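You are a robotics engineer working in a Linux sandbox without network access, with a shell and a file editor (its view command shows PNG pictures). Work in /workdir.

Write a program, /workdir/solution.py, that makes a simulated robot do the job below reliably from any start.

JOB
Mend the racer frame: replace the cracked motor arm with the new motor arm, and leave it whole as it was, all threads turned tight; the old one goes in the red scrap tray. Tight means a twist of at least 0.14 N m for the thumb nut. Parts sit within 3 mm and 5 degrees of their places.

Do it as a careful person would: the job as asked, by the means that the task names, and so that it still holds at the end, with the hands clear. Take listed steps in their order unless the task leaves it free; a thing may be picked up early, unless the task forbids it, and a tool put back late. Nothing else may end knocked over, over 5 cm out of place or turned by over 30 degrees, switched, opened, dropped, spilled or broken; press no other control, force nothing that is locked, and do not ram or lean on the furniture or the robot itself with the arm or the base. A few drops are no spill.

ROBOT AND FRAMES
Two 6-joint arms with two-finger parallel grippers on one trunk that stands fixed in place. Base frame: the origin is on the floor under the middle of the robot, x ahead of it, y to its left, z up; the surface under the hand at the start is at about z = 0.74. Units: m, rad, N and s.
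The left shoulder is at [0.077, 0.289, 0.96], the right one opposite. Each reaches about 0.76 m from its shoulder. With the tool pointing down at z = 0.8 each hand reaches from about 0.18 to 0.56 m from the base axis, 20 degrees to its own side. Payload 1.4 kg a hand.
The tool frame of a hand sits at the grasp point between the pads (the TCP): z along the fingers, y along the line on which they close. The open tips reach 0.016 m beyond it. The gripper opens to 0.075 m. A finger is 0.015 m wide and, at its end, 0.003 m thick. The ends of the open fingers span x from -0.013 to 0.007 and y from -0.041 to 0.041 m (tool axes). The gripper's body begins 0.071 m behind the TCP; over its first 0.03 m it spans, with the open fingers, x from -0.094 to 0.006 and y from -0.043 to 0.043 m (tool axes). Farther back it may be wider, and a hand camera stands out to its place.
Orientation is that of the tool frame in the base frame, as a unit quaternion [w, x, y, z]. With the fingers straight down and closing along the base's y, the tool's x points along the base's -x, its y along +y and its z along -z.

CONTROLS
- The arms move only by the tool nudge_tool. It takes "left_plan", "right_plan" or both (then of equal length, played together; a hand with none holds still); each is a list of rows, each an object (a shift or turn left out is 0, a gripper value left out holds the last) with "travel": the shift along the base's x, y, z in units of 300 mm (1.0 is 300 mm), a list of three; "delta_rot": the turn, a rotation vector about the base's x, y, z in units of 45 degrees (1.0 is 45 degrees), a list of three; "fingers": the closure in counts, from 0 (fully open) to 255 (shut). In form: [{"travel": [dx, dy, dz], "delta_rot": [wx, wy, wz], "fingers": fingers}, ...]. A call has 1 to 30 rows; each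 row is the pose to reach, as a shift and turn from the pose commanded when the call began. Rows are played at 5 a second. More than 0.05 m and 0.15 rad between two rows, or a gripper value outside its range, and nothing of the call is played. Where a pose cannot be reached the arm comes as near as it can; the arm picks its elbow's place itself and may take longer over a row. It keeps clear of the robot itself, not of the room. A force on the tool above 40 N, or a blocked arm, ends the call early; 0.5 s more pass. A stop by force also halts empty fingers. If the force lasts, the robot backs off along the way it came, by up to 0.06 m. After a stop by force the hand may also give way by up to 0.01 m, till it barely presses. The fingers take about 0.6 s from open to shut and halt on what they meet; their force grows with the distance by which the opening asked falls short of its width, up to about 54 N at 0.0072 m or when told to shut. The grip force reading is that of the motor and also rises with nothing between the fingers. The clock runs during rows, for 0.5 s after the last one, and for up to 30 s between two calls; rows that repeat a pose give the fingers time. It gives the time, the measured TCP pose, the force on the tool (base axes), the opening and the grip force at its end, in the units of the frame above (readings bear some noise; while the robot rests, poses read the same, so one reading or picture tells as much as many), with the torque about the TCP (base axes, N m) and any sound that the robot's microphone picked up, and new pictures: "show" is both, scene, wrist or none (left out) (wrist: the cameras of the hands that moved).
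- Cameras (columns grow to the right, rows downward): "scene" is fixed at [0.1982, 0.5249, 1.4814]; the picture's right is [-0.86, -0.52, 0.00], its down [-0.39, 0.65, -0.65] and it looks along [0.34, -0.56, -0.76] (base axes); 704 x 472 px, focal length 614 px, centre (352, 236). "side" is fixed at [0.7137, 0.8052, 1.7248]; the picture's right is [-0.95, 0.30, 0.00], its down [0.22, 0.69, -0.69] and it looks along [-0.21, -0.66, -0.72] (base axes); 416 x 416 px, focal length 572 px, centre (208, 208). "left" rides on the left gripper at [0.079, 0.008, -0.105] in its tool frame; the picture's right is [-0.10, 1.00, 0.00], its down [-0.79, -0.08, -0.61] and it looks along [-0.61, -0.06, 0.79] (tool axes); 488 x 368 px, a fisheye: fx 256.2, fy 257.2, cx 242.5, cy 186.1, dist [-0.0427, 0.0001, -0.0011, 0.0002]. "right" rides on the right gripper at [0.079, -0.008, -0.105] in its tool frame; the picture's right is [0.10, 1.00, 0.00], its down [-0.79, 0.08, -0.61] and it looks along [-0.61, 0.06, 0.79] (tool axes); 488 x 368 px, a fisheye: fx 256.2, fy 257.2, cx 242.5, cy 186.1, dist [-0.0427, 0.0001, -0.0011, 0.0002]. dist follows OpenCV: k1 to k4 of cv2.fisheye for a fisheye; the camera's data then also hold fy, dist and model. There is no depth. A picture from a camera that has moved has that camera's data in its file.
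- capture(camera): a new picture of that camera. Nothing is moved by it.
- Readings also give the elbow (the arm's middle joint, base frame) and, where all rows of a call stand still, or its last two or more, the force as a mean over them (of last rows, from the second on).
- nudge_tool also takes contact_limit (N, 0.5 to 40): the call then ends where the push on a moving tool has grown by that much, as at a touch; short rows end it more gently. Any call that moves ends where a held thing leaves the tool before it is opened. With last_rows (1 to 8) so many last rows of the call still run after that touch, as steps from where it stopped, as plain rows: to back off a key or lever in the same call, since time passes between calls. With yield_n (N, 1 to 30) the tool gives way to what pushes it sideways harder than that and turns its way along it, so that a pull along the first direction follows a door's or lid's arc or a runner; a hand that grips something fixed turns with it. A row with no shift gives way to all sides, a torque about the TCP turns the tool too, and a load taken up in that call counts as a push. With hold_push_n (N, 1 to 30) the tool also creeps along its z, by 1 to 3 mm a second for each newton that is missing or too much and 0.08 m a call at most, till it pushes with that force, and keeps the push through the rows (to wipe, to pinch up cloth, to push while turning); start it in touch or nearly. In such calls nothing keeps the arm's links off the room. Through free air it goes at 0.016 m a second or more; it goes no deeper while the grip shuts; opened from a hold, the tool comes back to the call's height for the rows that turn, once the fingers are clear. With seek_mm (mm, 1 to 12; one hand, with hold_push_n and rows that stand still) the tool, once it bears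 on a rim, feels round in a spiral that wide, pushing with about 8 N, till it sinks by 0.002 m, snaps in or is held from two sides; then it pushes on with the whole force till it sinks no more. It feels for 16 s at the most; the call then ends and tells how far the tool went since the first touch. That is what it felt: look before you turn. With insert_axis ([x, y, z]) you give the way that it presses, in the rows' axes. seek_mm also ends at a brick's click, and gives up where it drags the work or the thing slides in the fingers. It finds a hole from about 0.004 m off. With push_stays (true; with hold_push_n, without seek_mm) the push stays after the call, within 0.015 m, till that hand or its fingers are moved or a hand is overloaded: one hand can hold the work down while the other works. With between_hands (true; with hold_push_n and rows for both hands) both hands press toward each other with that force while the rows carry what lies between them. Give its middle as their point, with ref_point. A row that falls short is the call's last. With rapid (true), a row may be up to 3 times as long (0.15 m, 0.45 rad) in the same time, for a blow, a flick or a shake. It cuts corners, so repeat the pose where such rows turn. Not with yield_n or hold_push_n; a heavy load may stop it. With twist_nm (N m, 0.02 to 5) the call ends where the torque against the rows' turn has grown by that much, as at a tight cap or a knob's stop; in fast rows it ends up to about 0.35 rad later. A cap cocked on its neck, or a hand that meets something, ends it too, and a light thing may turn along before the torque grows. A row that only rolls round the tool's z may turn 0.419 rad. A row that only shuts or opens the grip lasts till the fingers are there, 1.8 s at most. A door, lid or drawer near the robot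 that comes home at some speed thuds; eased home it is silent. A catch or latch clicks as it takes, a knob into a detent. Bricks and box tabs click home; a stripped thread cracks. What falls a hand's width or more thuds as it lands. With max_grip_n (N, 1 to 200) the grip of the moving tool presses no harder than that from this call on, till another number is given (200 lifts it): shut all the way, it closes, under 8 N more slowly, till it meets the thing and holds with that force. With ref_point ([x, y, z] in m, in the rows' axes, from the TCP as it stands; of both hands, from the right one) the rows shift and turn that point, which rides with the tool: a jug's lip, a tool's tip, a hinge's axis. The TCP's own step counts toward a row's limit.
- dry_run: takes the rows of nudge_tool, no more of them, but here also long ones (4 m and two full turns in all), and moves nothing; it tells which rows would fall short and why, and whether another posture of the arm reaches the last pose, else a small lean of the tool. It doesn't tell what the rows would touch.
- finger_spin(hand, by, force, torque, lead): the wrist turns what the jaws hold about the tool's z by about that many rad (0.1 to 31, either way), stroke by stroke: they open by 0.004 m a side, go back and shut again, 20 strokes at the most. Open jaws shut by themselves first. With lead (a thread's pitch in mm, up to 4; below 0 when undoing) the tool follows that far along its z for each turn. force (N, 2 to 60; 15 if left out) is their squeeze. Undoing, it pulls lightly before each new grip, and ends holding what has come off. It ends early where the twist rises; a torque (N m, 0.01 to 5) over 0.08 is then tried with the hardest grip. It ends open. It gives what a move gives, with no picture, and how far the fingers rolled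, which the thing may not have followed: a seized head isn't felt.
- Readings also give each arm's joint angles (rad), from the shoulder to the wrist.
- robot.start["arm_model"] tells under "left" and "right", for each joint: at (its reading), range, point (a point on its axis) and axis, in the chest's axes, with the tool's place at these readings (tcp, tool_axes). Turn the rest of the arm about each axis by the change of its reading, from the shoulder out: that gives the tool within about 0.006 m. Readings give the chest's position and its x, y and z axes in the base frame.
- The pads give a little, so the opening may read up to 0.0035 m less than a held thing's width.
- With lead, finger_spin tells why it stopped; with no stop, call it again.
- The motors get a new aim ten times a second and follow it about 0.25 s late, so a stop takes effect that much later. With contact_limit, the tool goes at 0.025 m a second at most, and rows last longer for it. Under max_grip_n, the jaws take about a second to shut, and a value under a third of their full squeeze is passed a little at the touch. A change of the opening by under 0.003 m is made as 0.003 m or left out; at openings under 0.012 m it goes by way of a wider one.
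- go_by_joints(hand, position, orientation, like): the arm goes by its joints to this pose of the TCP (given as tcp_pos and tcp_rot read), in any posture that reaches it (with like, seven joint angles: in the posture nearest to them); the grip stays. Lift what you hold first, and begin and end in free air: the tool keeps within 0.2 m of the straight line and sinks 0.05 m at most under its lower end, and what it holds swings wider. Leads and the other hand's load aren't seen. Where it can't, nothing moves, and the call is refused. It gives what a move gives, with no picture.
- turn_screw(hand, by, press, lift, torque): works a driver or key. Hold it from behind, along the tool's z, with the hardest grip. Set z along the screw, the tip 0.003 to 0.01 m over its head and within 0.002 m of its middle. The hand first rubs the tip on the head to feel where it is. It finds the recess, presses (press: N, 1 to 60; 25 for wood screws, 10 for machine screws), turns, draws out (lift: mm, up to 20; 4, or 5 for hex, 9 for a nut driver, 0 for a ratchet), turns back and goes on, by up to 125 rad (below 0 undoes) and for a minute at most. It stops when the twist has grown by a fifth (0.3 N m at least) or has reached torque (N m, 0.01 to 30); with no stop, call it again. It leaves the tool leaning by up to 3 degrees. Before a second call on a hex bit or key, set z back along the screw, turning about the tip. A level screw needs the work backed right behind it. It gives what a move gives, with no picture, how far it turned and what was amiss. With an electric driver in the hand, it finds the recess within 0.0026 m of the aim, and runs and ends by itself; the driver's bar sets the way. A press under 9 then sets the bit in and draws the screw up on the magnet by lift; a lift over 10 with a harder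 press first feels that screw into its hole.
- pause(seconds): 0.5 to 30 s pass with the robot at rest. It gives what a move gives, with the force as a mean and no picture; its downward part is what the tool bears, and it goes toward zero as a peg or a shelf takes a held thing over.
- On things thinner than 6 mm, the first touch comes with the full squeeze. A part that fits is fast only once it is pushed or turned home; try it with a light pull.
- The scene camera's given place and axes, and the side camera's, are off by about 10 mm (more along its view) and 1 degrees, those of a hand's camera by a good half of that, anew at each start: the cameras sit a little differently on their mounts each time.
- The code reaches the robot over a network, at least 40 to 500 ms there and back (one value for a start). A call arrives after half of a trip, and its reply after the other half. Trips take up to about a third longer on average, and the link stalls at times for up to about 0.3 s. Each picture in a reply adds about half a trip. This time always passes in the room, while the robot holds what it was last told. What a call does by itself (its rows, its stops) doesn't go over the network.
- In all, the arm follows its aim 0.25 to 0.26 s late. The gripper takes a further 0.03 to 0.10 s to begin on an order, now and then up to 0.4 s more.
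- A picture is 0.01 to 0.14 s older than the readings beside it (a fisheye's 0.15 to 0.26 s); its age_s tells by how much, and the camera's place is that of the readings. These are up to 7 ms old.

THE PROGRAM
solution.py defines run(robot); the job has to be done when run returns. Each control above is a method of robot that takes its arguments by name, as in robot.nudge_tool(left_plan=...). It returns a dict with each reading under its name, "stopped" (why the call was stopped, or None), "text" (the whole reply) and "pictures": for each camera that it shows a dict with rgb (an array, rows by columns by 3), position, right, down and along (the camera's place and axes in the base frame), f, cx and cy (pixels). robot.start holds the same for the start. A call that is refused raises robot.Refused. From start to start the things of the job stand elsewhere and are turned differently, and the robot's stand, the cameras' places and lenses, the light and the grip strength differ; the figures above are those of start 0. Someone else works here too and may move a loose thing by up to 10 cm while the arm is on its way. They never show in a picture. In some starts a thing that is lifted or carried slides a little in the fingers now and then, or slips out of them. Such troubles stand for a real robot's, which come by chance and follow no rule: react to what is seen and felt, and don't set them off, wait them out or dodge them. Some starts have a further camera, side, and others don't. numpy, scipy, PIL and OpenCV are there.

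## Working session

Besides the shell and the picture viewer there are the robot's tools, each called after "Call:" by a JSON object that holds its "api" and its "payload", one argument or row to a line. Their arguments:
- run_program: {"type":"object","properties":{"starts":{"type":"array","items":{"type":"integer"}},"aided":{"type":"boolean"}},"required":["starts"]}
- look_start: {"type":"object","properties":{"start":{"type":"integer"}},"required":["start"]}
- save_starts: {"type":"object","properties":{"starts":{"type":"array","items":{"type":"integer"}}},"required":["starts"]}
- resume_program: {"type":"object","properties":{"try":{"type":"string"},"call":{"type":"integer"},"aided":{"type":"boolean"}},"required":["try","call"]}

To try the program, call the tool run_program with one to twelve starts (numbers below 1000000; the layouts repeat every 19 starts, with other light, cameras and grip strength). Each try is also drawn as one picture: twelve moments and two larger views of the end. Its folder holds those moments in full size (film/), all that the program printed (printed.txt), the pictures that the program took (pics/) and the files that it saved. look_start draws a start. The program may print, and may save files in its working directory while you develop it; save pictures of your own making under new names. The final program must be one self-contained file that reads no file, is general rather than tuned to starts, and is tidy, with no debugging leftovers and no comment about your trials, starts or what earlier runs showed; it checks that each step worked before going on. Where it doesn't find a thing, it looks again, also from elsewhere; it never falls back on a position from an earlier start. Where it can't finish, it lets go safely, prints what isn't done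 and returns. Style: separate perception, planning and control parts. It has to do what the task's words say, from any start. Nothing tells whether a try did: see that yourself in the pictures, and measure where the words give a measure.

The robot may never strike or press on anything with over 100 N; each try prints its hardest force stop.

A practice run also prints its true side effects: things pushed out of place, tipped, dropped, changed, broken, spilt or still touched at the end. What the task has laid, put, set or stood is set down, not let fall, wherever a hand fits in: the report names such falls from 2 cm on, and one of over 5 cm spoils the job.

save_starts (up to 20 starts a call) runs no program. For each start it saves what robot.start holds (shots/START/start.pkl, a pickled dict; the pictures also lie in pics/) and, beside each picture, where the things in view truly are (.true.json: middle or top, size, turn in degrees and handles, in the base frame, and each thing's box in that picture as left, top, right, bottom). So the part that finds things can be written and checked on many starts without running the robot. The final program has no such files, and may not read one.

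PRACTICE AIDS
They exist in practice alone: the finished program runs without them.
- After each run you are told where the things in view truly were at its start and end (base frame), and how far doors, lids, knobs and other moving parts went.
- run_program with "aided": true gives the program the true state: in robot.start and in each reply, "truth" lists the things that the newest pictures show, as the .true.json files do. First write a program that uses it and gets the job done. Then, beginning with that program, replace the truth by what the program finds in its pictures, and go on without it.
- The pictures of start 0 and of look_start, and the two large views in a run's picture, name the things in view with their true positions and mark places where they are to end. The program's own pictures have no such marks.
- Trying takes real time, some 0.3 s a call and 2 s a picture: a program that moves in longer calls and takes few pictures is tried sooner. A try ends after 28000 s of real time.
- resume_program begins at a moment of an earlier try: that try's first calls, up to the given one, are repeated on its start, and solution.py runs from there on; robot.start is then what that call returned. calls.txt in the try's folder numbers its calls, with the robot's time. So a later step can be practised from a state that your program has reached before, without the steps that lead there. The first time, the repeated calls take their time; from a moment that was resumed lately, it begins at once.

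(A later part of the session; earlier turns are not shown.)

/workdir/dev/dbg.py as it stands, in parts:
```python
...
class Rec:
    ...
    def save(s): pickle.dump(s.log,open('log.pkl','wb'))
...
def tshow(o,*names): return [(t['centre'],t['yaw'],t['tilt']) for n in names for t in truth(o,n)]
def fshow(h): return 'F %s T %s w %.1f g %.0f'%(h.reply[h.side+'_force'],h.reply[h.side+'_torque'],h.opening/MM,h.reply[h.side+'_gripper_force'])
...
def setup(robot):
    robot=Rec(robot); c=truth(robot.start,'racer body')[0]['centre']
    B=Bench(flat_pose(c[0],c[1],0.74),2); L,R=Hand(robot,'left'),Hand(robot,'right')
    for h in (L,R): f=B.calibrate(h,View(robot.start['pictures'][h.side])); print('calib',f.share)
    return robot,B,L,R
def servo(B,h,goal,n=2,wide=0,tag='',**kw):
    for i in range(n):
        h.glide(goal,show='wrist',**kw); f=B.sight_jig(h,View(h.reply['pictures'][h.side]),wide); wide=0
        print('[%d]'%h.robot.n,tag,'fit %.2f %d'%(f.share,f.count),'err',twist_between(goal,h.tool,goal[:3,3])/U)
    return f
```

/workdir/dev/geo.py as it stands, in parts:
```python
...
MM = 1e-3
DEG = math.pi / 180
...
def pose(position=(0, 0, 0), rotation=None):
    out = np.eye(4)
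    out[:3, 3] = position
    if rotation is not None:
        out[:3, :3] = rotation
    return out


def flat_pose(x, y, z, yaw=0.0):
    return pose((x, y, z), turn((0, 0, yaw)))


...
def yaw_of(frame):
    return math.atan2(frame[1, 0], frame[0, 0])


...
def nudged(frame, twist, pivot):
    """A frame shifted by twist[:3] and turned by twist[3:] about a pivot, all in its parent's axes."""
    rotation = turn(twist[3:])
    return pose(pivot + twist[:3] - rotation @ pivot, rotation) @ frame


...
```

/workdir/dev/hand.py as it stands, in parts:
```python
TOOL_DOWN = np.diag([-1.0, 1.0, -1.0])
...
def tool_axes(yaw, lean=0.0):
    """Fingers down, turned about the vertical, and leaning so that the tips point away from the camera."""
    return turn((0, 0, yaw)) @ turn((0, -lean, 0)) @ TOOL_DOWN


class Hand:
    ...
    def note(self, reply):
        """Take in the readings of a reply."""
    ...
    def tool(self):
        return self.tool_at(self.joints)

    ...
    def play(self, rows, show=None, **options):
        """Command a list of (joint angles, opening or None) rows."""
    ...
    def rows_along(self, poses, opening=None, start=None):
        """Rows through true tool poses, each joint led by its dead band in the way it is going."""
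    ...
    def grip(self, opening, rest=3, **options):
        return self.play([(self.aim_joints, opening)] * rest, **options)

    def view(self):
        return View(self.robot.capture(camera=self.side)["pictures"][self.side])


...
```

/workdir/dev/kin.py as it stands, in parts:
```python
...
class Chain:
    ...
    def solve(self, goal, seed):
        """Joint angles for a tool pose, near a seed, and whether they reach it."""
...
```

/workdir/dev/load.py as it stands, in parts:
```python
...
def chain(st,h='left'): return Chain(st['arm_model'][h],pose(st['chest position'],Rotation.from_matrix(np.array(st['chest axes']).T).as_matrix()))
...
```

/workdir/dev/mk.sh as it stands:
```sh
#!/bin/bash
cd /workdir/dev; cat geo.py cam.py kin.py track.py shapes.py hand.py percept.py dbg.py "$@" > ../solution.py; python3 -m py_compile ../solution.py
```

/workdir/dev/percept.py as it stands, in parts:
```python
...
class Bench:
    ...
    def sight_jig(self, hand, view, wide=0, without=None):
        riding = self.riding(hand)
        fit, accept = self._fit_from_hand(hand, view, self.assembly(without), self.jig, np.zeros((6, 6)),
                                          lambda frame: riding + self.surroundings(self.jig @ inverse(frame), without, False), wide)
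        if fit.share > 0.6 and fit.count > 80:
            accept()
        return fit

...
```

```bash
cd /workdir; cat dev/track.py dev/shapes.py
```

```text
# Typical look of each material: log brightness, log blue over red, log green over the other two.
LOOKS = {"table": (4.85, 0.31, 0.0), "metal": (5.0, 0.0, 0.0), "dark": (3.9, 0.0, 0.0),
         "green": (4.5, -0.55, 0.8), "purple": (4.15, 0.65, -0.7), "red": (4.65, -1.2, -0.6)}
MATERIALS = list(LOOKS) + ["unknown"]
LOOK_TABLE = np.array(list(LOOKS.values()))
LOOK_SPREAD = np.array([0.45, 0.12, 0.12])
EDGE_STEP = 2 * MM


def look_of(rgb):
    """Brightness and two hue measures, on log scales so that shade and colour cast become offsets."""
    red, green, blue = np.moveaxis(np.log(rgb + 8.0), -1, 0)
    return np.stack([np.log(rgb.mean(-1) + 8.0), blue - red, green - (red + blue) / 2], -1)


class Solid:
    """A convex piece of a part's model, with sample points along its sharp edges."""

    def __init__(self, corners, material, lines=()):
        corners = np.asarray(corners, float)
        self.planes = np.unique(ConvexHull(corners).equations.round(9), axis=0)
        self.middle = (corners.min(0) + corners.max(0)) / 2
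        self.radius = np.linalg.norm(corners - self.middle, axis=1).max()
        self.material = MATERIALS.index(material)
        points, tangents = [np.empty((0, 3))], [np.empty((0, 3))]
        for start, end in lines:
            count = max(1, round(np.linalg.norm(end - start) / EDGE_STEP))
            points.append(start + ((np.arange(count) + 0.5) / count)[:, None] * (end - start))
            tangents.append(np.tile(unit(end - start), (count, 1)))
        self.points, self.tangents = np.vstack(points), np.vstack(tangents)

    def edges(self, eye):
        return self.points, self.tangents

    def depth(self, eye, rays):
        """How far each ray from the eye runs before it enters the solid; infinite where it misses."""
        out = np.full(len(rays), np.inf)
        offset = self.middle - eye
        along = rays @ offset
        near = np.flatnonzero((offset @ offset - along ** 2 < self.radius ** 2) & (along > -self.radius))
        if len(near):
            slope = rays[near] @ self.planes[:, :3].T + 1e-12
            crossing = -(self.planes[:, :3] @ eye + self.planes[:, 3]) / slope
            enter = np.where(slope < 0, crossing, -np.inf).max(1)
            leave = np.where(slope > 0, crossing, np.inf).min(1)
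            out[near] = np.where((enter < leave) & (enter > 0), enter, np.inf)
        return out


class Block(Solid):
    """An upright box, given by its spans in millimetres and a turn about z."""

    def __init__(self, xs, ys, zs, material, yaw=0.0, edged=True):
        ring = [(xs[0], ys[0]), (xs[1], ys[0]), (xs[1], ys[1]), (xs[0], ys[1])]
        low, high = (np.array([(x, y, z) for x, y in ring]) * MM @ turn((0, 0, yaw)).T for z in zs)
        lines = [(rim[i - 1], rim[i]) for rim in (low, high) for i in range(4)] + list(zip(low, high))
        super().__init__(np.vstack([low, high]), material, lines if edged else ())


class Drum(Solid):
    """An upright cylinder, given in millimetres."""

    def __init__(self, x, y, radius, zs, material, edged=True):
        self.axis, self.rim, self.zs, self.edged = np.array([x, y, 0]) * MM, radius * MM, np.array(zs) * MM, edged
        super().__init__(np.vstack([self._circle(z, 20, 1.006)[0] for z in self.zs]), material)
        if edged:
            count = max(10, round(2 * math.pi * self.rim / EDGE_STEP * 1.5))
            self.points, self.tangents = map(np.vstack, zip(*[self._circle(z, count) for z in self.zs]))

    def _circle(self, z, count, scale=1.0):
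        angles = np.arange(count) * 2 * math.pi / count
        spokes = np.column_stack([np.cos(angles), np.sin(angles), np.zeros(count)])
        return self.axis + (0, 0, z) + spokes * self.rim * scale, np.cross((0, 0, 1), spokes)

    def edges(self, eye):
        offset = (eye - self.axis)[:2]
        count = round((self.zs[1] - self.zs[0]) / EDGE_STEP * 1.5)
        if not self.edged or not count or np.linalg.norm(offset) < 1.5 * self.rim:
            return self.points, self.tangents
        half = math.acos(self.rim / np.linalg.norm(offset))
        heights = self.zs[0] + (np.arange(count) + 0.5) / count * (self.zs[1] - self.zs[0])
        outline = [self.axis + (self.rim * math.cos(angle), self.rim * math.sin(angle), z)
                   for angle in math.atan2(offset[1], offset[0]) + np.array([-half, half]) for z in heights]
        return np.vstack([self.points, outline]), np.vstack([self.tangents, np.tile((0, 0, 1), (2 * count, 1))])


def first_hits(bodies, rays):
    """Depth, material and body number of what each camera ray meets first. Bodies are (solids, pose) pairs."""
    depth = np.full(len(rays), np.inf)
    material = np.full(len(rays), MATERIALS.index("unknown"))
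    owner = np.full(len(rays), -1)
    for number, (solids, frame) in enumerate(bodies):
        eye, local = inverse(frame)[:3, 3], rays @ frame[:3, :3]
        for solid in solids:
            reach = solid.depth(eye, local)
            nearer = reach < depth
            depth[nearer], material[nearer], owner[nearer] = reach[nearer], solid.material, number
    return depth, material, owner


class Outline:
    """The edges of a body that a picture should show, each with the change of look expected across it."""

    def __init__(self, view, solids, frame, others):
        eye = inverse(frame)[:3, 3]
        edges = [solid.edges(eye) for solid in solids]
        points, tangents = (np.vstack(part) for part in zip(*edges))
        own = np.concatenate([np.full(len(e[0]), solid.material) for e, solid in zip(edges, solids)])
        seen = carry(frame, points)
        pixels = view.project(seen)
        keep = view.shows(pixels, 7) & (seen[:, 2] > 0)
        points, tangents, own, seen, pixels = (a[keep] for a in (points, tangents, own, seen, pixels))
        along = unit(view.project(carry(frame, points + 1e-4 * tangents)) - pixels)
        normals = along[:, ::-1] * (1, -1)
        probes = pixels + normals * np.array([0, -0.8, 0.8, -2.2, 2.2])[:, None, None]
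        hits = first_hits([(solids, frame)] + list(others), view.rays(probes.reshape(-1, 2)))
        depth, material, _ = (hit.reshape(5, -1) for hit in hits)
        keep = ((depth[0] > np.linalg.norm(seen, axis=1) - 0.7 * MM) & (material[1] != material[2])
                & (material[1] == material[3]) & (material[2] == material[4])
                & ((material[1] == own) | (material[2] == own)) & (material[1:].max(0) < len(LOOKS)))
        self.view, self.points, self.normals = view, points[keep], normals[keep]
        self.sides = material[1:3, keep].T
        change = LOOK_TABLE[self.sides[:, 1]] - LOOK_TABLE[self.sides[:, 0]]
        weights = change / LOOK_SPREAD ** 2
        self.weights = weights / (weights * change).sum(1, keepdims=True)

    def pixels(self, frame):
        return self.view.project(carry(frame, self.points))

    def _colours(self, pixels):
        shape = pixels.shape[:-1]
        maps = pixels.reshape(len(pixels), -1, 2).astype(np.float32)
        return cv2.remap(self.view.rgb, maps, None, cv2.INTER_LINEAR, borderMode=cv2.BORDER_REPLICATE).reshape(*shape, 3)

    def support(self, pixels):
        """How well the picture shows each edge at trial pixels of the shape (edges, trials, 2), from 0 to 1."""
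        step = 1.8 * self.normals[:, None]
        change = look_of(self._colours(pixels + step)) - look_of(self._colours(pixels - step))
        return np.clip(np.einsum("etc,ec->et", change, self.weights) / 0.6, 0, 1) * self.view.shows(pixels)

    def match(self, frame, reach):
        """The picture's edge near each model edge, within a reach in pixels, and how clear it is."""
        pixels, rows = self.pixels(frame), np.arange(len(self.points))[:, None]
        steps = np.arange(-reach - 3.5, reach + 3.6, 0.5)
        line = pixels[:, None] + steps[:, None] * self.normals[:, None]
        aside = self.normals[:, None, ::-1] * (1, -1)
        colours = sum(self._colours(line + shift * aside) for shift in (-0.8, 0, 0.8)) / 3
        contrast = np.einsum("etc,ec->et", look_of(colours), self.weights)
        rise = (contrast[:, 6:] - contrast[:, :-6])[:, 4:-4]
        score = np.sqrt(np.clip(rise, 0, 1.5)) * np.exp(-0.5 * (steps[7:-7] / (1.3 * reach)) ** 2)
        best = score.argmax(1)[:, None]
        around = colours[rows, best + 7 + np.arange(-5, 6)]
        slope = np.einsum("etc,ec->et", np.diff(around, axis=1), unit(around[:, 8] - around[:, 2]))
        slope = np.maximum(slope - 0.35 * slope.max(1, keepdims=True), 0)
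        offset = steps[best[:, 0] + 7] + slope @ np.arange(-2.25, 2.3, 0.5) / (slope.sum(1) + 1e-9)
        clarity = np.clip((rise[rows, best][:, 0] - 0.15) / 0.35, 0, 1)
        return pixels + offset[:, None] * self.normals, clarity

    def gaps(self, frame, found):
        return ((self.pixels(frame) - found) * self.normals).sum(1)


class Fit:
    """A body's pose in the camera's frame, refined on the picture's edges.

    The guess is trusted according to a covariance of twists about a pivot (in the camera's frame)."""

    def __init__(self, view, solids, guess, pivot, covariance, others=lambda frame: ()):
        self.view, self.solids, self.guess, self.pivot, self.others = view, solids, guess, pivot, others
        self.trust = np.linalg.inv(covariance)
        self.frame, self.covariance = guess, covariance
        self.share, self.count = 0.0, 0

    def outline(self):
        return Outline(self.view, self.solids, self.frame, self.others(self.frame))

    def search(self, twists):
        """Jump to whichever of these twists the picture supports best."""
        outline = self.outline()
        if len(outline.points) > 5:
            seen = carry(self.frame, outline.points) - self.pivot
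            moved = np.einsum("tij,ej->eti", turn(twists[:, 3:]), seen) + self.pivot + twists[:, :3]
            support = outline.support(self.view.project(moved)).mean(0)
            support -= 0.003 * np.einsum("ti,ij,tj->t", twists, self.trust, twists)
            self.frame = nudged(self.frame, twists[support.argmax()], self.pivot)
        return self

    def refine(self, reaches=(6, 4, 2.5, 1.5)):
        for reach in reaches:
            outline = self.outline()
            if len(outline.points) < 6:
                self.share, self.count = 0.0, 0
                return self
            found, clarity = outline.match(self.frame, reach)
            for _ in range(4):
                gaps = outline.gaps(self.frame, found)
                jacobian = np.column_stack([outline.gaps(nudged(self.frame, twist, self.pivot), found) - gaps
                                            for twist in np.eye(6) * 1e-6]) / 1e-6
                weights = clarity / (1 + (gaps / (0.3 * reach)) ** 2) / EDGE_NOISE ** 2
                self.covariance = np.linalg.inv(jacobian.T @ (jacobian * weights[:, None]) + self.trust)
                pull = jacobian.T @ (weights * gaps) + self.trust @ twist_between(self.guess, self.frame, self.pivot)
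                self.frame = nudged(self.frame, -self.covariance @ pull, self.pivot)
        agree = (np.abs(outline.gaps(self.frame, found)) < 0.9) & (clarity > 0.3)
        self.share, self.count = float(agree.mean()), int(agree.sum())
        return self


EDGE_NOISE = 0.8
class Placed:
    """A solid set down at a pose within a larger body."""

    def __init__(self, solid, frame):
        self.solid, self.frame, self.back, self.material = solid, frame, inverse(frame), solid.material

    def edges(self, eye):
        points, tangents = self.solid.edges(carry(self.back, eye))
        return carry(self.frame, points), tangents @ self.frame[:3, :3].T

    def depth(self, eye, rays):
        return self.solid.depth(carry(self.back, eye), rays @ self.frame[:3, :3])


def placed(solids, frame):
    return [Placed(solid, frame) for solid in solids]


P=dict(jig=99.,jz=6.,mr=112.,bell=14.,b0=9.3,b1=20.5,disc=14.8,aw=7.8,a1=6.,root=12.,pl=65.,pw=22.,p1=4.,nr=10.7,n1=16.,nh=3.,n0=6.,nb=8.,bw=22.,bl=65.,b_0=20.5,tab=49.,tw=9.,slot=5.,sl=10.,sz=20.,kx=16.,ky=16.,h0=18.,h1=42.,hr=2.7,ph=3.2)
def make_shapes(P):
    m=P['mr']
    arm=[Block((P['root'],m),(-P['aw'],P['aw']),(0,P['a1']),'dark'),Drum(m,0,P['disc'],(0,P['a1']),'dark'),Drum(m,0,13,(P['a1'],P['b0']),'dark',False),
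       Drum(m,0,P['bell'],(P['b0'],P['b1']),'purple'),Drum(m,0,12.5,(P['b1'],23.5),'unknown',False),Drum(m,0,3,(23,35),'unknown',False)]
    cracked=arm+[Block((48,90),(-9,9),(-1,7),'unknown',edged=False)]
    jig=[Block((-P['jig'],P['jig']),(-P['jig'],P['jig']),(0,P['jz']),'metal'),Block((-P['bl'],P['bl']),(-P['bw'],P['bw']),(P['b_0'],23),'dark'),
       Block((-36,36),(-27,27),(P['jz'],P['b_0']),'unknown',edged=False)]
    for k in range(4):
        a=(45+90*k)*DEG
        jig+=[Drum(m*math.cos(a),m*math.sin(a),14.5,(P['jz'],23),'unknown',False),Block((0,P['tab']),(-P['tw'],P['tw']),(P['b_0'],23),'dark',a)]
    plate=[Block((-P['pl'],P['pl']),(-P['pw'],P['pw']),(0,P['p1']),'green'),Block((-P['kx'],P['kx']),(-P['ky'],P['ky']),(P['p1'],P['sz']),'green',edged=False)]
    nut=[Drum(0,0,P['nr'],(P['n0'],P['n1']),'metal'),Drum(0,0,P['nb'],(0,P['n0']),'unknown',False),Drum(0,0,P['nh'],(P['n1']-.1,P['n1']+.05),'dark')]
    return dict(arm=arm,cracked=cracked,jig=jig,plate=plate,nut=nut)
SHAPES=make_shapes(P)
TABLE_SHAPE = [Block((-1500, 1500), (-1500, 1500), (-20, 0), "table", edged=False)]
BACKDROP = [Block((-900, 900), (-900, 900), (300, 310), "metal", edged=False)]

# Cuts through a finger in the tool's frame, in millimetres: z, near x, far x, thickness.
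FINGER_CUTS = [(16, 5.5, -5.3, 2.6), (5, 6, -15.5, 4.1), (-12, 6, -27.6, 7.1), (-46, 6, -64, 21.4)]


def finger_shapes(opening, exact=False):
    """Both fingers in the tool's frame: exact, or grown a little as a cover for what they hide."""
    grow = 0.0 if exact else 0.8
    solids = []
    for side in (-1, 1):
        rings = [np.array([(x, side * (opening / MM / 2 + y), z + grow) for x, y in
                           ((near + grow, -grow), (near + grow, thick + grow), (far - grow, 2.3), (far - grow, -grow))]) * MM
                 for z, near, far, thick in FINGER_CUTS]
        for low, high in zip(rings, rings[1:]):
            lines = [(low[1], high[1]), (low[3], high[3])] + ([(low[0], low[1]), (low[0], low[3])] if low is rings[0] else [])
            solids.append(Solid(np.vstack([low, high]), "dark" if exact else "unknown", lines))
    return solids + [Block((-96, 14), (-80, 80), (-80, -44), "unknown", edged=False)]
```

```bash
cd /workdir; cat dev/hand.py dev/percept.py
```

```text
TOOL_DOWN = np.diag([-1.0, 1.0, -1.0])
FULL_OPENING = 0.075
ROW_TIME = 0.2
# How far each joint's command must lead the joint before friction lets it follow, in rad.
DEAD_BAND = np.array([5, 15, 11, 12, 8, 7]) * 1e-3


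def tool_axes(yaw, lean=0.0):
    """Fingers down, turned about the vertical, and leaning so that the tips point away from the camera."""
    return turn((0, 0, yaw)) @ turn((0, -lean, 0)) @ TOOL_DOWN


class Hand:
    """One arm: its commanded pose, its readings, and a running estimate of where it truly is.

    The estimate corrects the readings by steady joint offsets, a shift of the base and passing joint errors."""

    def __init__(self, robot, side):
        start = robot.start
        chest = pose(start["chest position"], Rotation.from_matrix(np.array(start["chest axes"]).T).as_matrix())
        self.robot, self.side = robot, side
        self.chain = Chain(start["arm_model"][side], chest)
        self.joints = self.chain.zero
        self.error = np.zeros(15)
        self.passing = np.array([4, 4, 5, 5, 4, 4]) * 1e-3
        self.doubt = np.diag(np.r_[np.full(6, 0.035), 0.012, 0.012, 0.004, self.passing] ** 2)
        self.mount = None
        self.note(start)
        self.aim = self.read.copy()
        self.aim_joints = self.joints.copy()

    def note(self, reply):
        """Take in the readings of a reply."""
        self.reply = reply
        w, x, y, z = reply[self.side + "_tcp_rot"]
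        self.read = pose(reply[self.side + "_tcp_pos"], Rotation.from_quat([x, y, z, w]).as_matrix())
        self.opening = reply[self.side + "_grip_width"]
        joints = self.chain.solve(self.read, np.array(reply[self.side + "_joint angles"])[MOVING_JOINTS])[0]
        kept = 0.8 * math.exp(-np.abs(joints - self.joints).max() / 0.3)
        self.joints = joints
        fade = np.r_[np.ones(9), np.full(6, kept)]
        self.error = self.error * fade
        self.doubt = self.doubt * np.outer(fade, fade) + np.diag(np.r_[np.zeros(9), self.passing ** 2 * (1 - kept ** 2)])

    def tool_at(self, joints):
        return pose(self.error[6:9]) @ self.chain.tool_at(joints + self.error[:6] + self.error[9:])

    @property
    def tool(self):
        return self.tool_at(self.joints)

    @property
    def camera(self):
        return self.tool @ self.mount

    def sensitivity(self):
        """The tool's twist about the TCP for a unit change of each error term."""
        jacobian = self.chain.forward(self.joints + self.error[:6] + self.error[9:])[1]
        return np.hstack([jacobian, np.eye(6)[:, :3], jacobian])

    def joints_for(self, goal, seed=None):
        """The joint readings that put the tool truly at a pose, and whether they do."""
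        offsets = self.error[:6] + self.error[9:]
        free = self.chain.shifted(offsets)
        return free.solve(pose(-self.error[6:9]) @ goal, self.joints if seed is None else seed)

    def _short_rows(self, rows):
        """The same rows, with any that is longer than the robot takes cut in pieces."""
        out, last, last_pose = [], self.aim_joints, self.aim
        for joints, opening in rows:
            aim = self.chain.tool_at(joints)
            twist = twist_between(last_pose, aim, last_pose[:3, 3])
            count = max(1, math.ceil(max(np.linalg.norm(twist[:3]) / 0.046, np.linalg.norm(twist[3:]) / 0.147)))
            out += [(last + (joints - last) * k / count, opening) for k in range(1, count + 1)]
            last, last_pose = joints, aim
        return out

    def play(self, rows, show=None, **options):
        """Command a list of (joint angles, opening or None) rows."""
        rows = self._short_rows(rows)
        for first in range(0, len(rows), 30):
            plan = []
            for joints, opening in rows[first:first + 30]:
                aim = self.chain.tool_at(joints)
                twist = twist_between(self.aim, aim, self.aim[:3, 3])
                plan.append({"travel": list(twist[:3] / 0.3), "delta_rot": list(twist[3:] / (45 * DEG))})
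                if opening is not None:
                    plan[-1]["fingers"] = int(round(255 * (1 - np.clip(opening / FULL_OPENING, 0, 1))))
            if show and first + 30 >= len(rows):
                options["show"] = show
            self.note(self.robot.nudge_tool(**{self.side + "_plan": plan}, **options))
            self.aim, self.aim_joints = aim, joints
            if self.reply["stopped"]:
                self.aim, self.aim_joints = self.read.copy(), self.joints.copy()
                return False
        return True

    def rows_along(self, poses, opening=None, start=None):
        """Rows through true tool poses, each joint led by its dead band in the way it is going."""
        rows, last = [], self.joints if start is None else start
        for goal in poses:
            joints, reached = self.joints_for(goal, last)
            if not reached:
                raise RuntimeError("out of reach")
            rows.append((joints + DEAD_BAND * np.clip((joints - last) / 0.002, -1, 1), opening))
            last = joints
        return rows

    def glide(self, goal, opening=None, step=0.03, angle=0.1, rest=1, **options):
        rows = self.rows_along(between(self.tool, goal, step, angle), opening)
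        return self.play(rows + rows[-1:] * rest, **options)

    def grip(self, opening, rest=3, **options):
        return self.play([(self.aim_joints, opening)] * rest, **options)

    def view(self):
        return View(self.robot.capture(camera=self.side)["pictures"][self.side])


def between(start, goal, step, angle):
    """Poses from one pose to another in steps that slow down at the end."""
    twist = twist_between(start, goal, start[:3, 3])
    count = max(1, math.ceil(max(np.linalg.norm(twist[:3]) / step, np.linalg.norm(twist[3:]) / angle)))
    shares = np.arange(1, count + 1) / count
    if count > 1:
        shares = np.r_[shares[:-1], 1 - 0.4 / count, 1 - 0.12 / count, 1]
    return [nudged(start, twist * share, start[:3, 3]) for share in shares]
TABLE_HEIGHT = 0.74


def spread_of(shift, angle):
    """Covariance of a twist from its standard deviations in millimetres and degrees."""
    return np.diag(np.r_[np.broadcast_to(shift, 3) * MM, np.broadcast_to(angle, 3) * DEG] ** 2)


def twist_map(rotation, lever):
    """Matrix that turns a twist into other axes and moves its pivot by a lever given in the old axes."""
    shift = np.eye(6)
    shift[:3, 3:] = np.cross(lever, np.eye(3))
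    return np.kron(np.eye(2), rotation) @ shift


def trial_twists(covariance, steps):
    """A grid of twists over the main directions of a covariance; steps holds each direction's multiples."""
    scale = np.array([1, 1, 1, 0.05, 0.05, 0.05])
    values, vectors = np.linalg.eigh(covariance * np.outer(scale, scale))
    axes = (vectors * np.sqrt(np.maximum(values, 0))).T[::-1] / scale
    return np.stack(np.meshgrid(*steps), -1).reshape(-1, len(steps)) @ axes[:len(steps)]


class Part:
    def __init__(self, name, shape, frame=None, seat=None):
        self.name, self.shape, self.frame, self.seat = name, shape, frame, seat
        self.seated = seat is not None and frame is None
        self.holder, self.in_hand = None, None


class Bench:
    """What is known about the things on the table, and the ways to measure them with the hand cameras."""

    def __init__(self, jig, cracked_index):
        self.jig = jig
        seats = [flat_pose(0, 0, 23 * MM, (45 + 90 * k) * DEG) for k in range(4)]
        self.fixed = SHAPES["jig"] + [s for k in range(4) if k != cracked_index for s in placed(SHAPES["arm"], seats[k])]
        self.cracked = Part("cracked arm", SHAPES["cracked"], seat=seats[cracked_index])
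        self.spare = Part("new arm", SHAPES["arm"], seat=seats[cracked_index])
        self.spare.seated = False
        self.plate = Part("clamp plate", SHAPES["plate"], seat=flat_pose(0, 0, 29 * MM))
        self.nuts = [Part("thumb nut", SHAPES["nut"], seat=flat_pose(x * MM, 0, 33 * MM)) for x in (-52, 52)]
        self.parts = [self.cracked, self.spare, self.plate] + self.nuts

    def assembly(self, without=None):
        return self.fixed + [s for p in self.parts if p.seated and p is not without for s in placed(p.shape, p.seat)]

    def surroundings(self, camera, without=None, assembly=True):
        back = inverse(camera)
        bodies = [(TABLE_SHAPE, back @ self.jig)]
        if assembly:
            bodies.append((self.assembly(without), back @ self.jig))
        return bodies + [(p.shape, back @ p.frame) for p in self.parts
                         if p is not without and not p.seated and p.holder is None and p.frame is not None]

    def riding(self, hand, without=None):
        tool = inverse(hand.mount)
        return [(finger_shapes(hand.opening), tool)] + [(p.shape, tool @ p.in_hand) for p in self.parts
                                                       if p.holder is hand and p is not without]

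    @staticmethod
    def calibrate(hand, view):
        nominal = inverse(view.reported) @ hand.read
        fit = Fit(view, finger_shapes(hand.opening, True), nominal, np.zeros(3), spread_of(6, 0.5), lambda _: [(BACKDROP, np.eye(4))])
        span = np.arange(-16, 16.1) * MM
        fit.search(np.array([(x, y, z, 0, 0, 0) for x in span for y in span for z in span[::4]]))
        fit.refine((4, 3, 2.5, 1.5, 1.5))
        hand.mount = inverse(fit.frame)
        return fit

    def _fit_from_hand(self, hand, view, shape, frame, looseness, others, wide):
        """Fit a body standing in the room; share the surprise between its pose and the arm's error."""
        camera, tcp = hand.camera, hand.tool[:3, 3]
        back = inverse(camera)
        pivot = frame[:3, 3]
        by_arm = -twist_map(back[:3, :3], pivot - tcp) @ hand.sensitivity()
        by_body = twist_map(back[:3, :3], np.zeros(3))
        spread = by_arm @ hand.doubt @ by_arm.T + by_body @ looseness @ by_body.T + spread_of(0.2, 0.1)
        fit = Fit(view, shape, back @ frame, carry(back, pivot), spread, others)
        if wide:
            span = np.arange(-wide, wide + 0.1, 1.5) * MM
            sight = unit(fit.pivot)
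            across = unit(np.cross(sight, (0, 1, 0)))
            fit.search(np.array([np.r_[a * across + b * np.cross(sight, across), roll * sight]
                                 for a in span for b in span for roll in (-2.5 * DEG, 0, 2.5 * DEG)]))
        fit.refine((10, 8, 6, 4, 2.5, 1.5) if wide else (7, 4, 2.5, 1.5))

        def accept():
            surprise = fit.trust @ twist_between(fit.guess, fit.frame, fit.pivot)
            gain = hand.doubt @ by_arm.T
            hand.error = hand.error + gain @ surprise
            hand.doubt = hand.doubt - gain @ fit.trust @ (spread - fit.covariance) @ fit.trust @ gain.T
            return nudged(frame, looseness @ by_body.T @ surprise, pivot)
        return fit, accept

    def sight_jig(self, hand, view, wide=0, without=None):
        riding = self.riding(hand)
        fit, accept = self._fit_from_hand(hand, view, self.assembly(without), self.jig, np.zeros((6, 6)),
                                          lambda frame: riding + self.surroundings(self.jig @ inverse(frame), without, False), wide)
        if fit.share > 0.6 and fit.count > 80:
            accept()
        return fit

    def sight_loose(self, hand, view, part, shift=3, angle=3, wide=0):
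        others = self.riding(hand) + self.surroundings(hand.camera, part)
        fit, accept = self._fit_from_hand(hand, view, part.shape, part.frame, spread_of((shift, shift, 0), (0, 0, angle)), lambda _: others, wide)
        if fit.share > 0.6 and fit.count > 20:
            part.frame = accept()
        return fit

    def sight_held(self, hand, view, part, shift=1.5, angle=2):
        others = self.riding(hand, part) + self.surroundings(hand.camera, part)
        tool = inverse(hand.mount)
        to_camera = twist_map(tool[:3, :3], np.zeros(3))
        fit = Fit(view, part.shape, tool @ part.in_hand, carry(tool, (0, 0, 0.01)), to_camera @ spread_of(shift, angle) @ to_camera.T, lambda _: others)
        fit.refine((5, 4, 2.5, 1.5))
        if fit.share > 0.6 and fit.count > 15:
            part.in_hand = hand.mount @ fit.frame
        return fit
```

```bash
cd /workdir; cat dev/dbg.py dev/e4.py dev/load.py dev/mont.py dev/ba.py
```

```text
import pickle,os
np.set_printoptions(linewidth=200,suppress=True,precision=2)
U=np.array([MM,MM,MM,DEG,DEG,DEG])
class Rec:
    def __init__(s,r): s._r=r; s.start=r.start; s.Refused=r.Refused; s.log=[('start',{},r.start)]; s.n=0
    def __getattr__(s,name):
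        def f(**kw):
            o=getattr(s._r,name)(**kw); s.log.append((name,kw,o)); s.n+=1
            if o.get('stopped'): print('   [%d] STOPPED'%s.n,o['stopped'])
            for l in o['text'].split('\n'):
                if l and not l.startswith(('left','right','chest','clock','taken')): print('   [%d] >'%s.n,l[:300])
            return o
        return f
    def save(s): pickle.dump(s.log,open('log.pkl','wb'))
def draw(view,outs,sc=2):
    im=cv2.resize(view.rgb[:,:,::-1].astype(np.uint8),None,fx=sc,fy=sc,interpolation=cv2.INTER_CUBIC)
    for ol,fr in outs:
        if not len(ol.points): continue
        f,cl=ol.match(fr,1.5); g=ol.gaps(fr,f)
        for p,gg,c in zip(ol.pixels(fr),g,cl):
            col=(0,255,255) if abs(gg)<.9 and c>.3 else (0,0,255)
            x,y=np.round((p+.5)*sc-.5).astype(int); im[max(y,0):y+1+(sc>1),max(x,0):x+1+(sc>1)]=col
    return im
def snap(name,*fits): cv2.imwrite(name+'.png',draw(fits[0].view,[(f.outline(),f.frame) for f in fits]))
def truth(o,name):
    return [t for t in o.get('truth',[]) if t['name']==name]
def tshow(o,*names): return [(t['centre'],t['yaw'],t['tilt']) for n in names for t in truth(o,n)]
def fshow(h): return 'F %s T %s w %.1f g %.0f'%(h.reply[h.side+'_force'],h.reply[h.side+'_torque'],h.opening/MM,h.reply[h.side+'_gripper_force'])
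def tool_for(point,yaw,lean,grip=(0,0,0)):
    R=tool_axes(yaw*DEG,lean*DEG); return pose(np.array(point)-R@np.array(grip),R)
def setup(robot):
    robot=Rec(robot); c=truth(robot.start,'racer body')[0]['centre']
    B=Bench(flat_pose(c[0],c[1],0.74),2); L,R=Hand(robot,'left'),Hand(robot,'right')
    for h in (L,R): f=B.calibrate(h,View(robot.start['pictures'][h.side])); print('calib',f.share)
    return robot,B,L,R
def servo(B,h,goal,n=2,wide=0,tag='',**kw):
    for i in range(n):
        h.glide(goal,show='wrist',**kw); f=B.sight_jig(h,View(h.reply['pictures'][h.side]),wide); wide=0
        print('[%d]'%h.robot.n,tag,'fit %.2f %d'%(f.share,f.count),'err',twist_between(goal,h.tool,goal[:3,3])/U)
    return f
def pad_pose(tip,yaw,lean):
    """tool pose whose pad centre line passes through tip (x,y) and whose lowest point is at tip z"""
    R=tool_axes(yaw,lean); p=np.array(tip)-R@np.array([-0.5,0,10])*MM
    p[2]=tip[2]+(16*math.cos(lean)+5.5*abs(math.sin(lean)))*MM
    return pose(p,R)
def stroke(L,tip,y0,y1,lean,rise,**kw):
    n=math.ceil(abs(y1-y0)/0.125)
    return [pad_pose(tip+(0,0,rise*k/n),y0+(y1-y0)*k/n,lean) for k in range(1,n+1)]
def look_nut(B,L,nut,tag=''):
    v=View(L.reply['pictures']['left']); f=B.sight_jig(L,v,without=nut)
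    nut.seated=False
    others=B.riding(L)+B.surroundings(L.camera,nut)
    g,acc=B._fit_from_hand(L,v,nut.shape,nut.frame,spread_of((1,1,2),(0,0,0)),lambda _:others,0)
    if g.share>0.5: nut.frame=acc()
    print('[%d]'%L.robot.n,tag,'%.2f %.2f'%(f.share,g.share),'nut',(inverse(B.jig)@nut.frame)[:3,3]/MM,'in tool',carry(inverse(L.tool),carry(nut.frame,(0,0,0.01)))/MM,tshow(L.reply,'thumb nut')[0],tshow(L.reply,'racer body'),fshow(L))
    return f,g
def run(robot):
    robot,B,L,R=setup(robot)
    try:
        nut=B.nuts[0]; nut.frame=B.jig@nut.seat; lean=15*DEG; y0,y1=-55*DEG,40*DEG
        tip=nut.frame[:3,3]+(0,0,0.004)
        servo(B,L,pad_pose(tip+(0,0,0.10),y0,lean),1,16,opening=0.034)
        servo(B,L,pad_pose(tip+(0,0,0.03),y0,lean),1)
        servo(B,L,pad_pose(tip,y0,lean),2,step=0.01)
        for k in range(34):
            tip=nut.frame[:3,3]+(0,0,0.004)
            rows=L.rows_along(stroke(L,tip-(0,0,0.001),y0,y1,lean,0.0),0.0)
            L.play([(L.aim_joints,0.0)]*5+rows+rows[-1:],max_grip_n=25,show='wrist' if k>16 or k<2 else None)
            if k>16 or k<2: look_nut(B,L,nut,'   end')
            rows=L.rows_along(stroke(L,tip+(0,0,0.00025),y1,y0,lean,0),0.032)
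            L.play([(L.aim_joints,0.032)]*2+rows+rows[-1:],show='wrist')
            f,g=look_nut(B,L,nut,k)
            if k%8==0: snap('s%d'%k,f,g)
    finally: robot.save()
import pickle,glob,sys
for _f in ('geo','cam','kin'): exec(open(f'/workdir/dev/{_f}.py').read())
np.set_printoptions(linewidth=200,suppress=True,precision=2)
def rpose(o,h='left'):
    q=o[h+'_tcp_rot']; return pose(o[h+'_tcp_pos'],Rotation.from_quat([q[1],q[2],q[3],q[0]]).as_matrix())
def rq(o,h='left'): return np.array(o[h+'_joint angles'])[MOVING_JOINTS]
def chain(st,h='left'): return Chain(st['arm_model'][h],pose(st['chest position'],Rotation.from_matrix(np.array(st['chest axes']).T).as_matrix()))
U=np.array([MM,MM,MM,DEG,DEG,DEG])
def rlog(n): return pickle.load(open(glob.glob(f'/workdir/runs/{n:03d}_*/log.pkl')[0],'rb'))
import cv2,sys,numpy as np
def mont(ims,cols,out,labels=None):
    h=max(i.shape[0] for i in ims); w=max(i.shape[1] for i in ims)
    rows=(len(ims)+cols-1)//cols
    M=np.zeros((rows*h,cols*w,3),np.uint8)
    for k,i in enumerate(ims):
        y,x=(k//cols)*h,(k%cols)*w
        M[y:y+i.shape[0],x:x+i.shape[1]]=i
        if labels: cv2.putText(M,str(labels[k]),(x+3,y+14),0,0.5,(0,255,255),1)
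    cv2.imwrite(out,M)
if __name__=='__main__':
    out,cols,sc=sys.argv[1],int(sys.argv[2]),float(sys.argv[3])
    fs=sys.argv[4:]; crop=None
    if ':' in fs[0]: crop=[int(x) for x in fs[0].split(':')]; fs=fs[1:]
    ims=[cv2.imread(f) for f in fs]
    if crop: ims=[i[crop[1]:crop[3],crop[0]:crop[2]] for i in ims]
    mont([cv2.resize(i,None,fx=sc,fy=sc,interpolation=cv2.INTER_CUBIC if sc>=1 else cv2.INTER_AREA) for i in ims],cols,out,[f.split('/')[-1][:-4] for f in fs])
from scipy.spatial import cKDTree
def bundle(P,names,build,fits,iters=3,prior=1.5,verbose=True):
    """fits: list of Fit objects; build(P,k)-> solids for fit k"""
    P0=dict(P)
    for it in range(iters):
        n=len(names); H=np.eye(n)/prior**2; g=np.array([(P[k]-P0[k])/prior**2 for k in names]); tot=[]
        cache={}
        def solids(key,k):
            kk=(key,fits[k].kind)
            if kk not in cache:
                Q=dict(P)
                if key: Q[key]+=1e-3
                cache[kk]=build(Q,fits[k].kind)
            return cache[kk]
        for k,f in enumerate(fits):
            f.solids=solids(None,k); f.refine((2.5,1.5)); ol=f.outline()
            if len(ol.points)<6: continue
            found,cl=ol.match(f.frame,2.0); gaps=ol.gaps(f.frame,found); eye=inverse(f.frame)[:3,3]
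            allp=np.vstack([s.edges(eye)[0] for s in f.solids]); idx=cKDTree(allp).query(ol.points)[1]
            Jp=np.column_stack([ol.gaps(nudged(f.frame,t,f.pivot),found)-gaps for t in np.eye(6)*1e-6])/1e-6
            Jm=np.zeros((len(gaps),n)); keep=ol.points
            for j,key in enumerate(names):
                ap=np.vstack([s.edges(eye)[0] for s in solids(key,k)])
                if len(ap)!=len(allp): continue
                ol.points=ap[idx]; Jm[:,j]=(ol.gaps(f.frame,found)-gaps)/1e-3
            ol.points=keep; Jm[np.abs(Jm)>20]=0
            w=cl/(1+(gaps/0.7)**2)/0.6**2
            A=np.linalg.inv(Jp.T@(Jp*w[:,None])+f.trust); B=Jm.T@(Jp*w[:,None])
            H+=Jm.T@(Jm*w[:,None])-B@A@B.T; g+=Jm.T@(w*gaps)-B@A@(Jp.T@(w*gaps)+f.trust@twist_between(f.guess,f.frame,f.pivot)); tot.append((f.share,np.median(np.abs(gaps))))
        d=-np.linalg.solve(H,g)
        for key,x in zip(names,d): P[key]+=x
        if verbose: print(np.mean(tot,0).round(3))
    sd=np.sqrt(np.diag(np.linalg.inv(H)))
    print(' '.join('%s=%.2f(%.2f)'%(k,P[k],s) for k,s in zip(names,sd)))
```

View /workdir/start0/pics/000_scene.png

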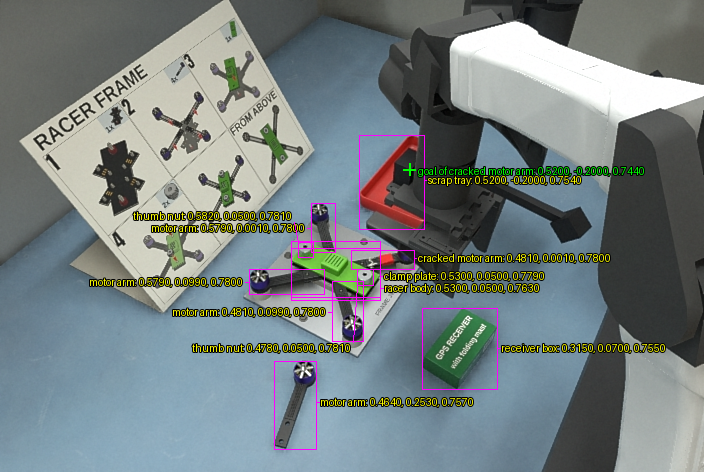

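```bash
cd /workdir; ls runs/006_start3 runs/006_start3/pics | head -40; tail -5 runs/006_start3/calls.txt | cut -c1-400; cat shots/3/pics/*scene*.true.json | head -c 3500; ls v
```

```text
runs/006_start3:
calls.txt
film
film.png
log.pkl
pics
printed.txt
s0.png
s16.png
s24.png
s32.png
s8.png
solution.py

runs/006_start3/pics:
000_left.json
000_left.png
000_right.json
000_right.png
000_scene.json
000_scene.png
000_side.json
000_side.png
001_left.json
001_left.png
002_left.json
002_left.png
004_left.json
004_left.png
005_left.json
005_left.png
006_left.json
006_left.png
008_left.json
008_left.png
009_left.json
009_left.png
011_left.json
011_left.png
014_left.json
68 353.0 s nudge_tool
69 358.9 s nudge_tool
70 363.9 s nudge_tool
71 370.1 s nudge_tool
72 375.1 s nudge_tool
{"time_s": 0.0, "things": [{"name": "motor arm", "centre": [0.529, 0.101, 0.78], "size": [0.115, 0.03, 0.035], "yaw": -45.0, "tilt": 0, "foot_top_z": [0.763, 0.798], "box": [368, 235, 432, 266]}, {"name": "motor arm", "centre": [0.529, 0.199, 0.78], "size": [0.115, 0.03, 0.035], "yaw": 45.0, "tilt": 0, "foot_top_z": [0.763, 0.798], "box": [365, 172, 399, 215]}, {"name": "motor arm", "centre": [0.431, 0.199, 0.78], "size": [0.115, 0.03, 0.035], "yaw": 135.0, "tilt": 0, "foot_top_z": [0.763, 0.798], "box": [294, 192, 348, 223]}, {"name": "motor arm", "centre": [0.515, 0.344, 0.757], "size": [0.115, 0.03, 0.035], "yaw": -107.0, "tilt": 0, "foot_top_z": [0.74, 0.775], "box": [339, 130, 355, 177]}, {"name": "clamp plate", "centre": [0.48, 0.15, 0.779], "size": [0.044, 0.13, 0.02], "yaw": -90.0, "tilt": 0, "foot_top_z": [0.769, 0.789], "box": [319, 209, 402, 248]}, {"name": "thumb nut", "centre": [0.428, 0.15, 0.781], "size": [0.022, 0.022, 0.016], "yaw": -90.0, "tilt": 0, "foot_top_z": [0.773, 0.789], "box":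 [323, 224, 337, 238]}, {"name": "thumb nut", "centre": [0.532, 0.15, 0.781], "size": [0.022, 0.022, 0.016], "yaw": -90.0, "tilt": 0, "foot_top_z": [0.773, 0.789], "box": [384, 210, 397, 224]}, {"name": "cracked motor arm", "centre": [0.431, 0.101, 0.78], "size": [0.115, 0.03, 0.035], "yaw": -135.0, "tilt": 0, "foot_top_z": [0.763, 0.798], "box": [318, 240, 360, 290]}, {"name": "red scrap tray", "top": [0.47, -0.1, 0.744], "size": [0.176, 0.116], "yaw": -90.0}, {"name": "receiver box", "centre": [0.265, 0.17, 0.755], "size": [0.1, 0.055, 0.03], "yaw": -96.0, "tilt": 0, "foot_top_z": [0.74, 0.77]}, {"name": "racer body", "centre": [0.48, 0.15, 0.763], "size": [0.082, 0.13, 0.034], "yaw": -90.0, "tilt": 0, "foot_top_z": [0.746, 0.78], "box": [320, 211, 401, 255]}, {"name": "scrap tray", "centre": [0.47, -0.1, 0.754], "size": [0.19, 0.13, 0.028], "yaw": -90.0, "tilt": 0, "foot_top_z": [0.74, 0.768], "box": [345, 302, 471, 449]}]}m.png
sc0.png
sc1.png
sc2.png
z0.png
z1.png
```

```bash
cd /workdir; cat > solution.py <<'E'
import time,os
def run(robot):
    t=time.time(); print('t0',round(t%10000,1), os.cpu_count(), os.path.exists('/workdir/dev/geo.py'))
    for i in range(3):
        robot.nudge_tool(left_plan=[{"travel":[0,0,0.05*((k//3)%2)]} for k in range(30)])
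    print('moves',round(time.time()-t,1)); t=time.time()
    for i in range(3): robot.capture(camera='left')
    print('pics',round(time.time()-t,1), 't1',round(time.time()%10000,1))
E
```

```text
(no output)
```

Call:
{"api": "run_program", "payload": {
  "starts": [1,2,3],
  "aided": true
}}

```text
start 1: the program ran to its end; ended at 21 s after 6 calls; force stops 0; side effects: none; picture: runs/007_start1/film.png
truly, at the start (base frame, m): motor arm middle [0.529, 0.101, 0.78], turned -45.0 degrees; motor arm middle [0.529, 0.199, 0.78], turned 45.0 degrees; motor arm middle [0.431, 0.199, 0.78], turned 135.0 degrees; motor arm middle [0.431, 0.402, 0.757], turned -18.0 degrees; clamp plate middle [0.48, 0.15, 0.779], turned -90.0 degrees; thumb nut middle [0.428, 0.15, 0.781], turned -90.0 degrees; thumb nut middle [0.532, 0.15, 0.781], turned -90.0 degrees; cracked motor arm middle [0.431, 0.101, 0.78], turned -135.0 degrees; red scrap tray top [0.47, -0.1, 0.744], turned -90.0 degrees; receiver box middle [0.265, 0.17, 0.755], turned -96.0 degrees; racer body middle [0.48, 0.15, 0.763], turned -90.0 degrees; scrap tray middle [0.47, -0.1, 0.754], turned -90.0 degrees
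truly, at the end (base frame, m): motor arm middle [0.529, 0.101, 0.78], turned -45.0 degrees; motor arm middle [0.529, 0.199, 0.78], turned 45.0 degrees; motor arm middle [0.431, 0.199, 0.78], turned 135.0 degrees; motor arm middle [0.431, 0.402, 0.757], turned -18.0 degrees; clamp plate middle [0.48, 0.15, 0.779], turned -90.0 degrees; thumb nut middle [0.428, 0.15, 0.781], turned -90.0 degrees; thumb nut middle [0.532, 0.15, 0.781], turned -90.0 degrees; cracked motor arm middle [0.431, 0.101, 0.78], turned -135.0 degrees; red scrap tray top [0.47, -0.1, 0.744], turned -90.0 degrees; receiver box middle [0.265, 0.17, 0.755], turned -96.0 degrees; scrap tray middle [0.47, -0.1, 0.754], turned -90.0 degrees; racer body middle [0.48, 0.15, 0.763], turned -90.0 degrees
t0 2877.3 2 True
moves 4.8
pics 1.5 t1 2883.7

start 2: the program ran to its end; ended at 22 s after 6 calls; force stops 0; side effects: none; picture: runs/007_start2/film.png
truly, at the start (base frame, m): motor arm middle [0.579, 0.101, 0.78], turned -45.0 degrees; motor arm middle [0.579, 0.199, 0.78], turned 45.0 degrees; motor arm middle [0.481, 0.199, 0.78], turned 135.0 degrees; motor arm middle [0.444, 0.423, 0.757], turned -127.0 degrees; clamp plate middle [0.53, 0.15, 0.779], turned -90.0 degrees; thumb nut middle [0.478, 0.15, 0.781], turned -90.0 degrees; thumb nut middle [0.582, 0.15, 0.781], turned -90.0 degrees; cracked motor arm middle [0.481, 0.101, 0.78], turned -135.0 degrees; red scrap tray top [0.52, -0.1, 0.744], turned -90.0 degrees; receiver box middle [0.315, 0.17, 0.755], turned -96.0 degrees; racer body middle [0.53, 0.15, 0.763], turned -90.0 degrees; scrap tray middle [0.52, -0.1, 0.754], turned -90.0 degrees
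truly, at the end (base frame, m): motor arm middle [0.579, 0.101, 0.78], turned -45.0 degrees; motor arm middle [0.579, 0.199, 0.78], turned 45.0 degrees; motor arm middle [0.481, 0.199, 0.78], turned 135.0 degrees; motor arm middle [0.444, 0.423, 0.757], turned -127.0 degrees; clamp plate middle [0.53, 0.15, 0.779], turned -90.0 degrees; thumb nut middle [0.478, 0.15, 0.781], turned -90.0 degrees; thumb nut middle [0.582, 0.15, 0.781], turned -90.0 degrees; cracked motor arm middle [0.481, 0.101, 0.78], turned -135.0 degrees; red scrap tray top [0.52, -0.1, 0.744], turned -90.0 degrees; receiver box middle [0.315, 0.17, 0.755], turned -96.0 degrees; racer body middle [0.53, 0.15, 0.763], turned -90.0 degrees; scrap tray middle [0.52, -0.1, 0.754], turned -90.0 degrees
t0 2877.1 2 True
moves 4.7
pics 1.6 t1 2883.3

start 3: the program ran to its end; ended at 23 s after 6 calls; force stops 0; side effects: none; picture: runs/007_start3/film.png
truly, at the start (base frame, m): motor arm middle [0.529, 0.101, 0.78], turned -45.0 degrees; motor arm middle [0.529, 0.199, 0.78], turned 45.0 degrees; motor arm middle [0.431, 0.199, 0.78], turned 135.0 degrees; motor arm middle [0.515, 0.344, 0.757], turned -107.0 degrees; clamp plate middle [0.48, 0.15, 0.779], turned -90.0 degrees; thumb nut middle [0.428, 0.15, 0.781], turned -90.0 degrees; thumb nut middle [0.532, 0.15, 0.781], turned -90.0 degrees; cracked motor arm middle [0.431, 0.101, 0.78], turned -135.0 degrees; red scrap tray top [0.47, -0.1, 0.744], turned -90.0 degrees; receiver box middle [0.265, 0.17, 0.755], turned -96.0 degrees; racer body middle [0.48, 0.15, 0.763], turned -90.0 degrees; scrap tray middle [0.47, -0.1, 0.754], turned -90.0 degrees
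truly, at the end (base frame, m): motor arm middle [0.529, 0.101, 0.78], turned -45.0 degrees; motor arm middle [0.529, 0.199, 0.78], turned 45.0 degrees; motor arm middle [0.431, 0.199, 0.78], turned 135.0 degrees; motor arm middle [0.515, 0.344, 0.757], turned -107.0 degrees; clamp plate middle [0.48, 0.15, 0.779], turned -90.0 degrees; thumb nut middle [0.428, 0.15, 0.781], turned -90.0 degrees; thumb nut middle [0.532, 0.15, 0.781], turned -90.0 degrees; cracked motor arm middle [0.431, 0.101, 0.78], turned -135.0 degrees; red scrap tray top [0.47, -0.1, 0.744], turned -90.0 degrees; receiver box middle [0.265, 0.17, 0.755], turned -96.0 degrees; scrap tray middle [0.47, -0.1, 0.754], turned -90.0 degrees; racer body middle [0.48, 0.15, 0.763], turned -90.0 degrees
t0 2878.2 2 True
moves 4.6
pics 1.7 t1 2884.5
```

```bash
cd /workdir/dev; cat > e5.py <<'E'
def pad_pose(tip,yaw,lean):
    R=tool_axes(yaw,lean); p=np.array(tip)-R@np.array([-0.5,0,10])*MM
    p[2]=tip[2]+(16*math.cos(lean)+5.5*abs(math.sin(lean)))*MM
    return pose(p,R)
def stroke(L,tip,y0,y1,lean,rise,step=0.125):
    n=math.ceil(abs(y1-y0)/step)
    return [pad_pose(tip+(0,0,rise*k/n),y0+(y1-y0)*k/n,lean) for k in range(1,n+1)]
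def rebuild(robot,path,n):
    log=pickle.load(open(path,'rb'))
    class F: start=log[0][2]
    _,B,L,R=setup(type('X',(),dict(start=F.start,Refused=Exception))())
    robot=Rec(robot); L.robot=R.robot=robot; robot.log=log[:n+1]; robot.n=n
    for name,kw,o in log[1:n+1]:
        if name!='nudge_tool': continue
        for h in (L,R):
            if h.side+'_plan' in kw:
                r=kw[h.side+'_plan'][-1]
                h.aim=nudged(h.aim,np.r_[np.array(r['travel'])*.3,np.array(r['delta_rot'])*45*DEG],h.aim[:3,3])
            h.note(o)
    for h in (L,R): h.aim_joints=h.chain.solve(h.aim,h.joints)[0]
    return robot,B,L,R
def rep(L,tag): print('[%d]'%L.robot.n,tag,tshow(L.reply,'thumb nut')[:1],tshow(L.reply,'racer body'),fshow(L),'yaw %.1f'%(yaw_of(L.tool@pose((0,0,0),TOOL_DOWN))/DEG))
def run(robot):
    robot,B,L,R=rebuild(robot,'/workdir/runs/006_start3/log.pkl',72)
    try:
        nut=B.nuts[0]; nut.seat=flat_pose(-52*MM,0,39*MM); nut.frame=B.jig@nut.seat; lean=15*DEG; y0,y1=-55*DEG,40*DEG
        tip=nut.frame[:3,3]+(0,0,0.004)
        f=B.sight_jig(L,L.view(),16); f=B.sight_jig(L,L.view()); print(f.share)
        servo(B,L,pad_pose(tip,y0,lean),1,step=0.01)
        L.grip(0.0,6,max_grip_n=25,show='wrist'); rep(L,'gripped')
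        nut.seated=False
        for dz in (0.004,0.012,0.03):
            servo(B,L,pad_pose(tip+(0,0,dz),y0,lean),1,step=0.004); rep(L,'up')
        servo(B,L,pad_pose(tip+(0,0,0.012),y1,lean),2); rep(L,'over')
        servo(B,L,pad_pose(tip+(0,0,0.004),y1,lean),1,step=0.003); rep(L,'near')
        servo(B,L,pad_pose(tip+(0,0,-0.001),y1,lean),1,step=0.002); rep(L,'on')
        for k in range(27):
            dz=-min(k*95/360,6)*MM
            rows=L.rows_along(stroke(L,tip+(0,0,dz-0.001),y1,y0,lean,-0.00026,0.125),0.0)
            L.play([(L.aim_joints,0.0)]*5+rows+rows[-1:],max_grip_n=12,show='wrist' if k<4 or k>20 else None); rep(L,'cw %d'%k)
            rows=L.rows_along(stroke(L,tip+(0,0,dz),y0,y1,lean,0),0.032)
            L.play([(L.aim_joints,0.032)]*2+rows+rows[-1:])
    finally: robot.save()
E
./mk.sh e5.py
```

```text
(no output)
```

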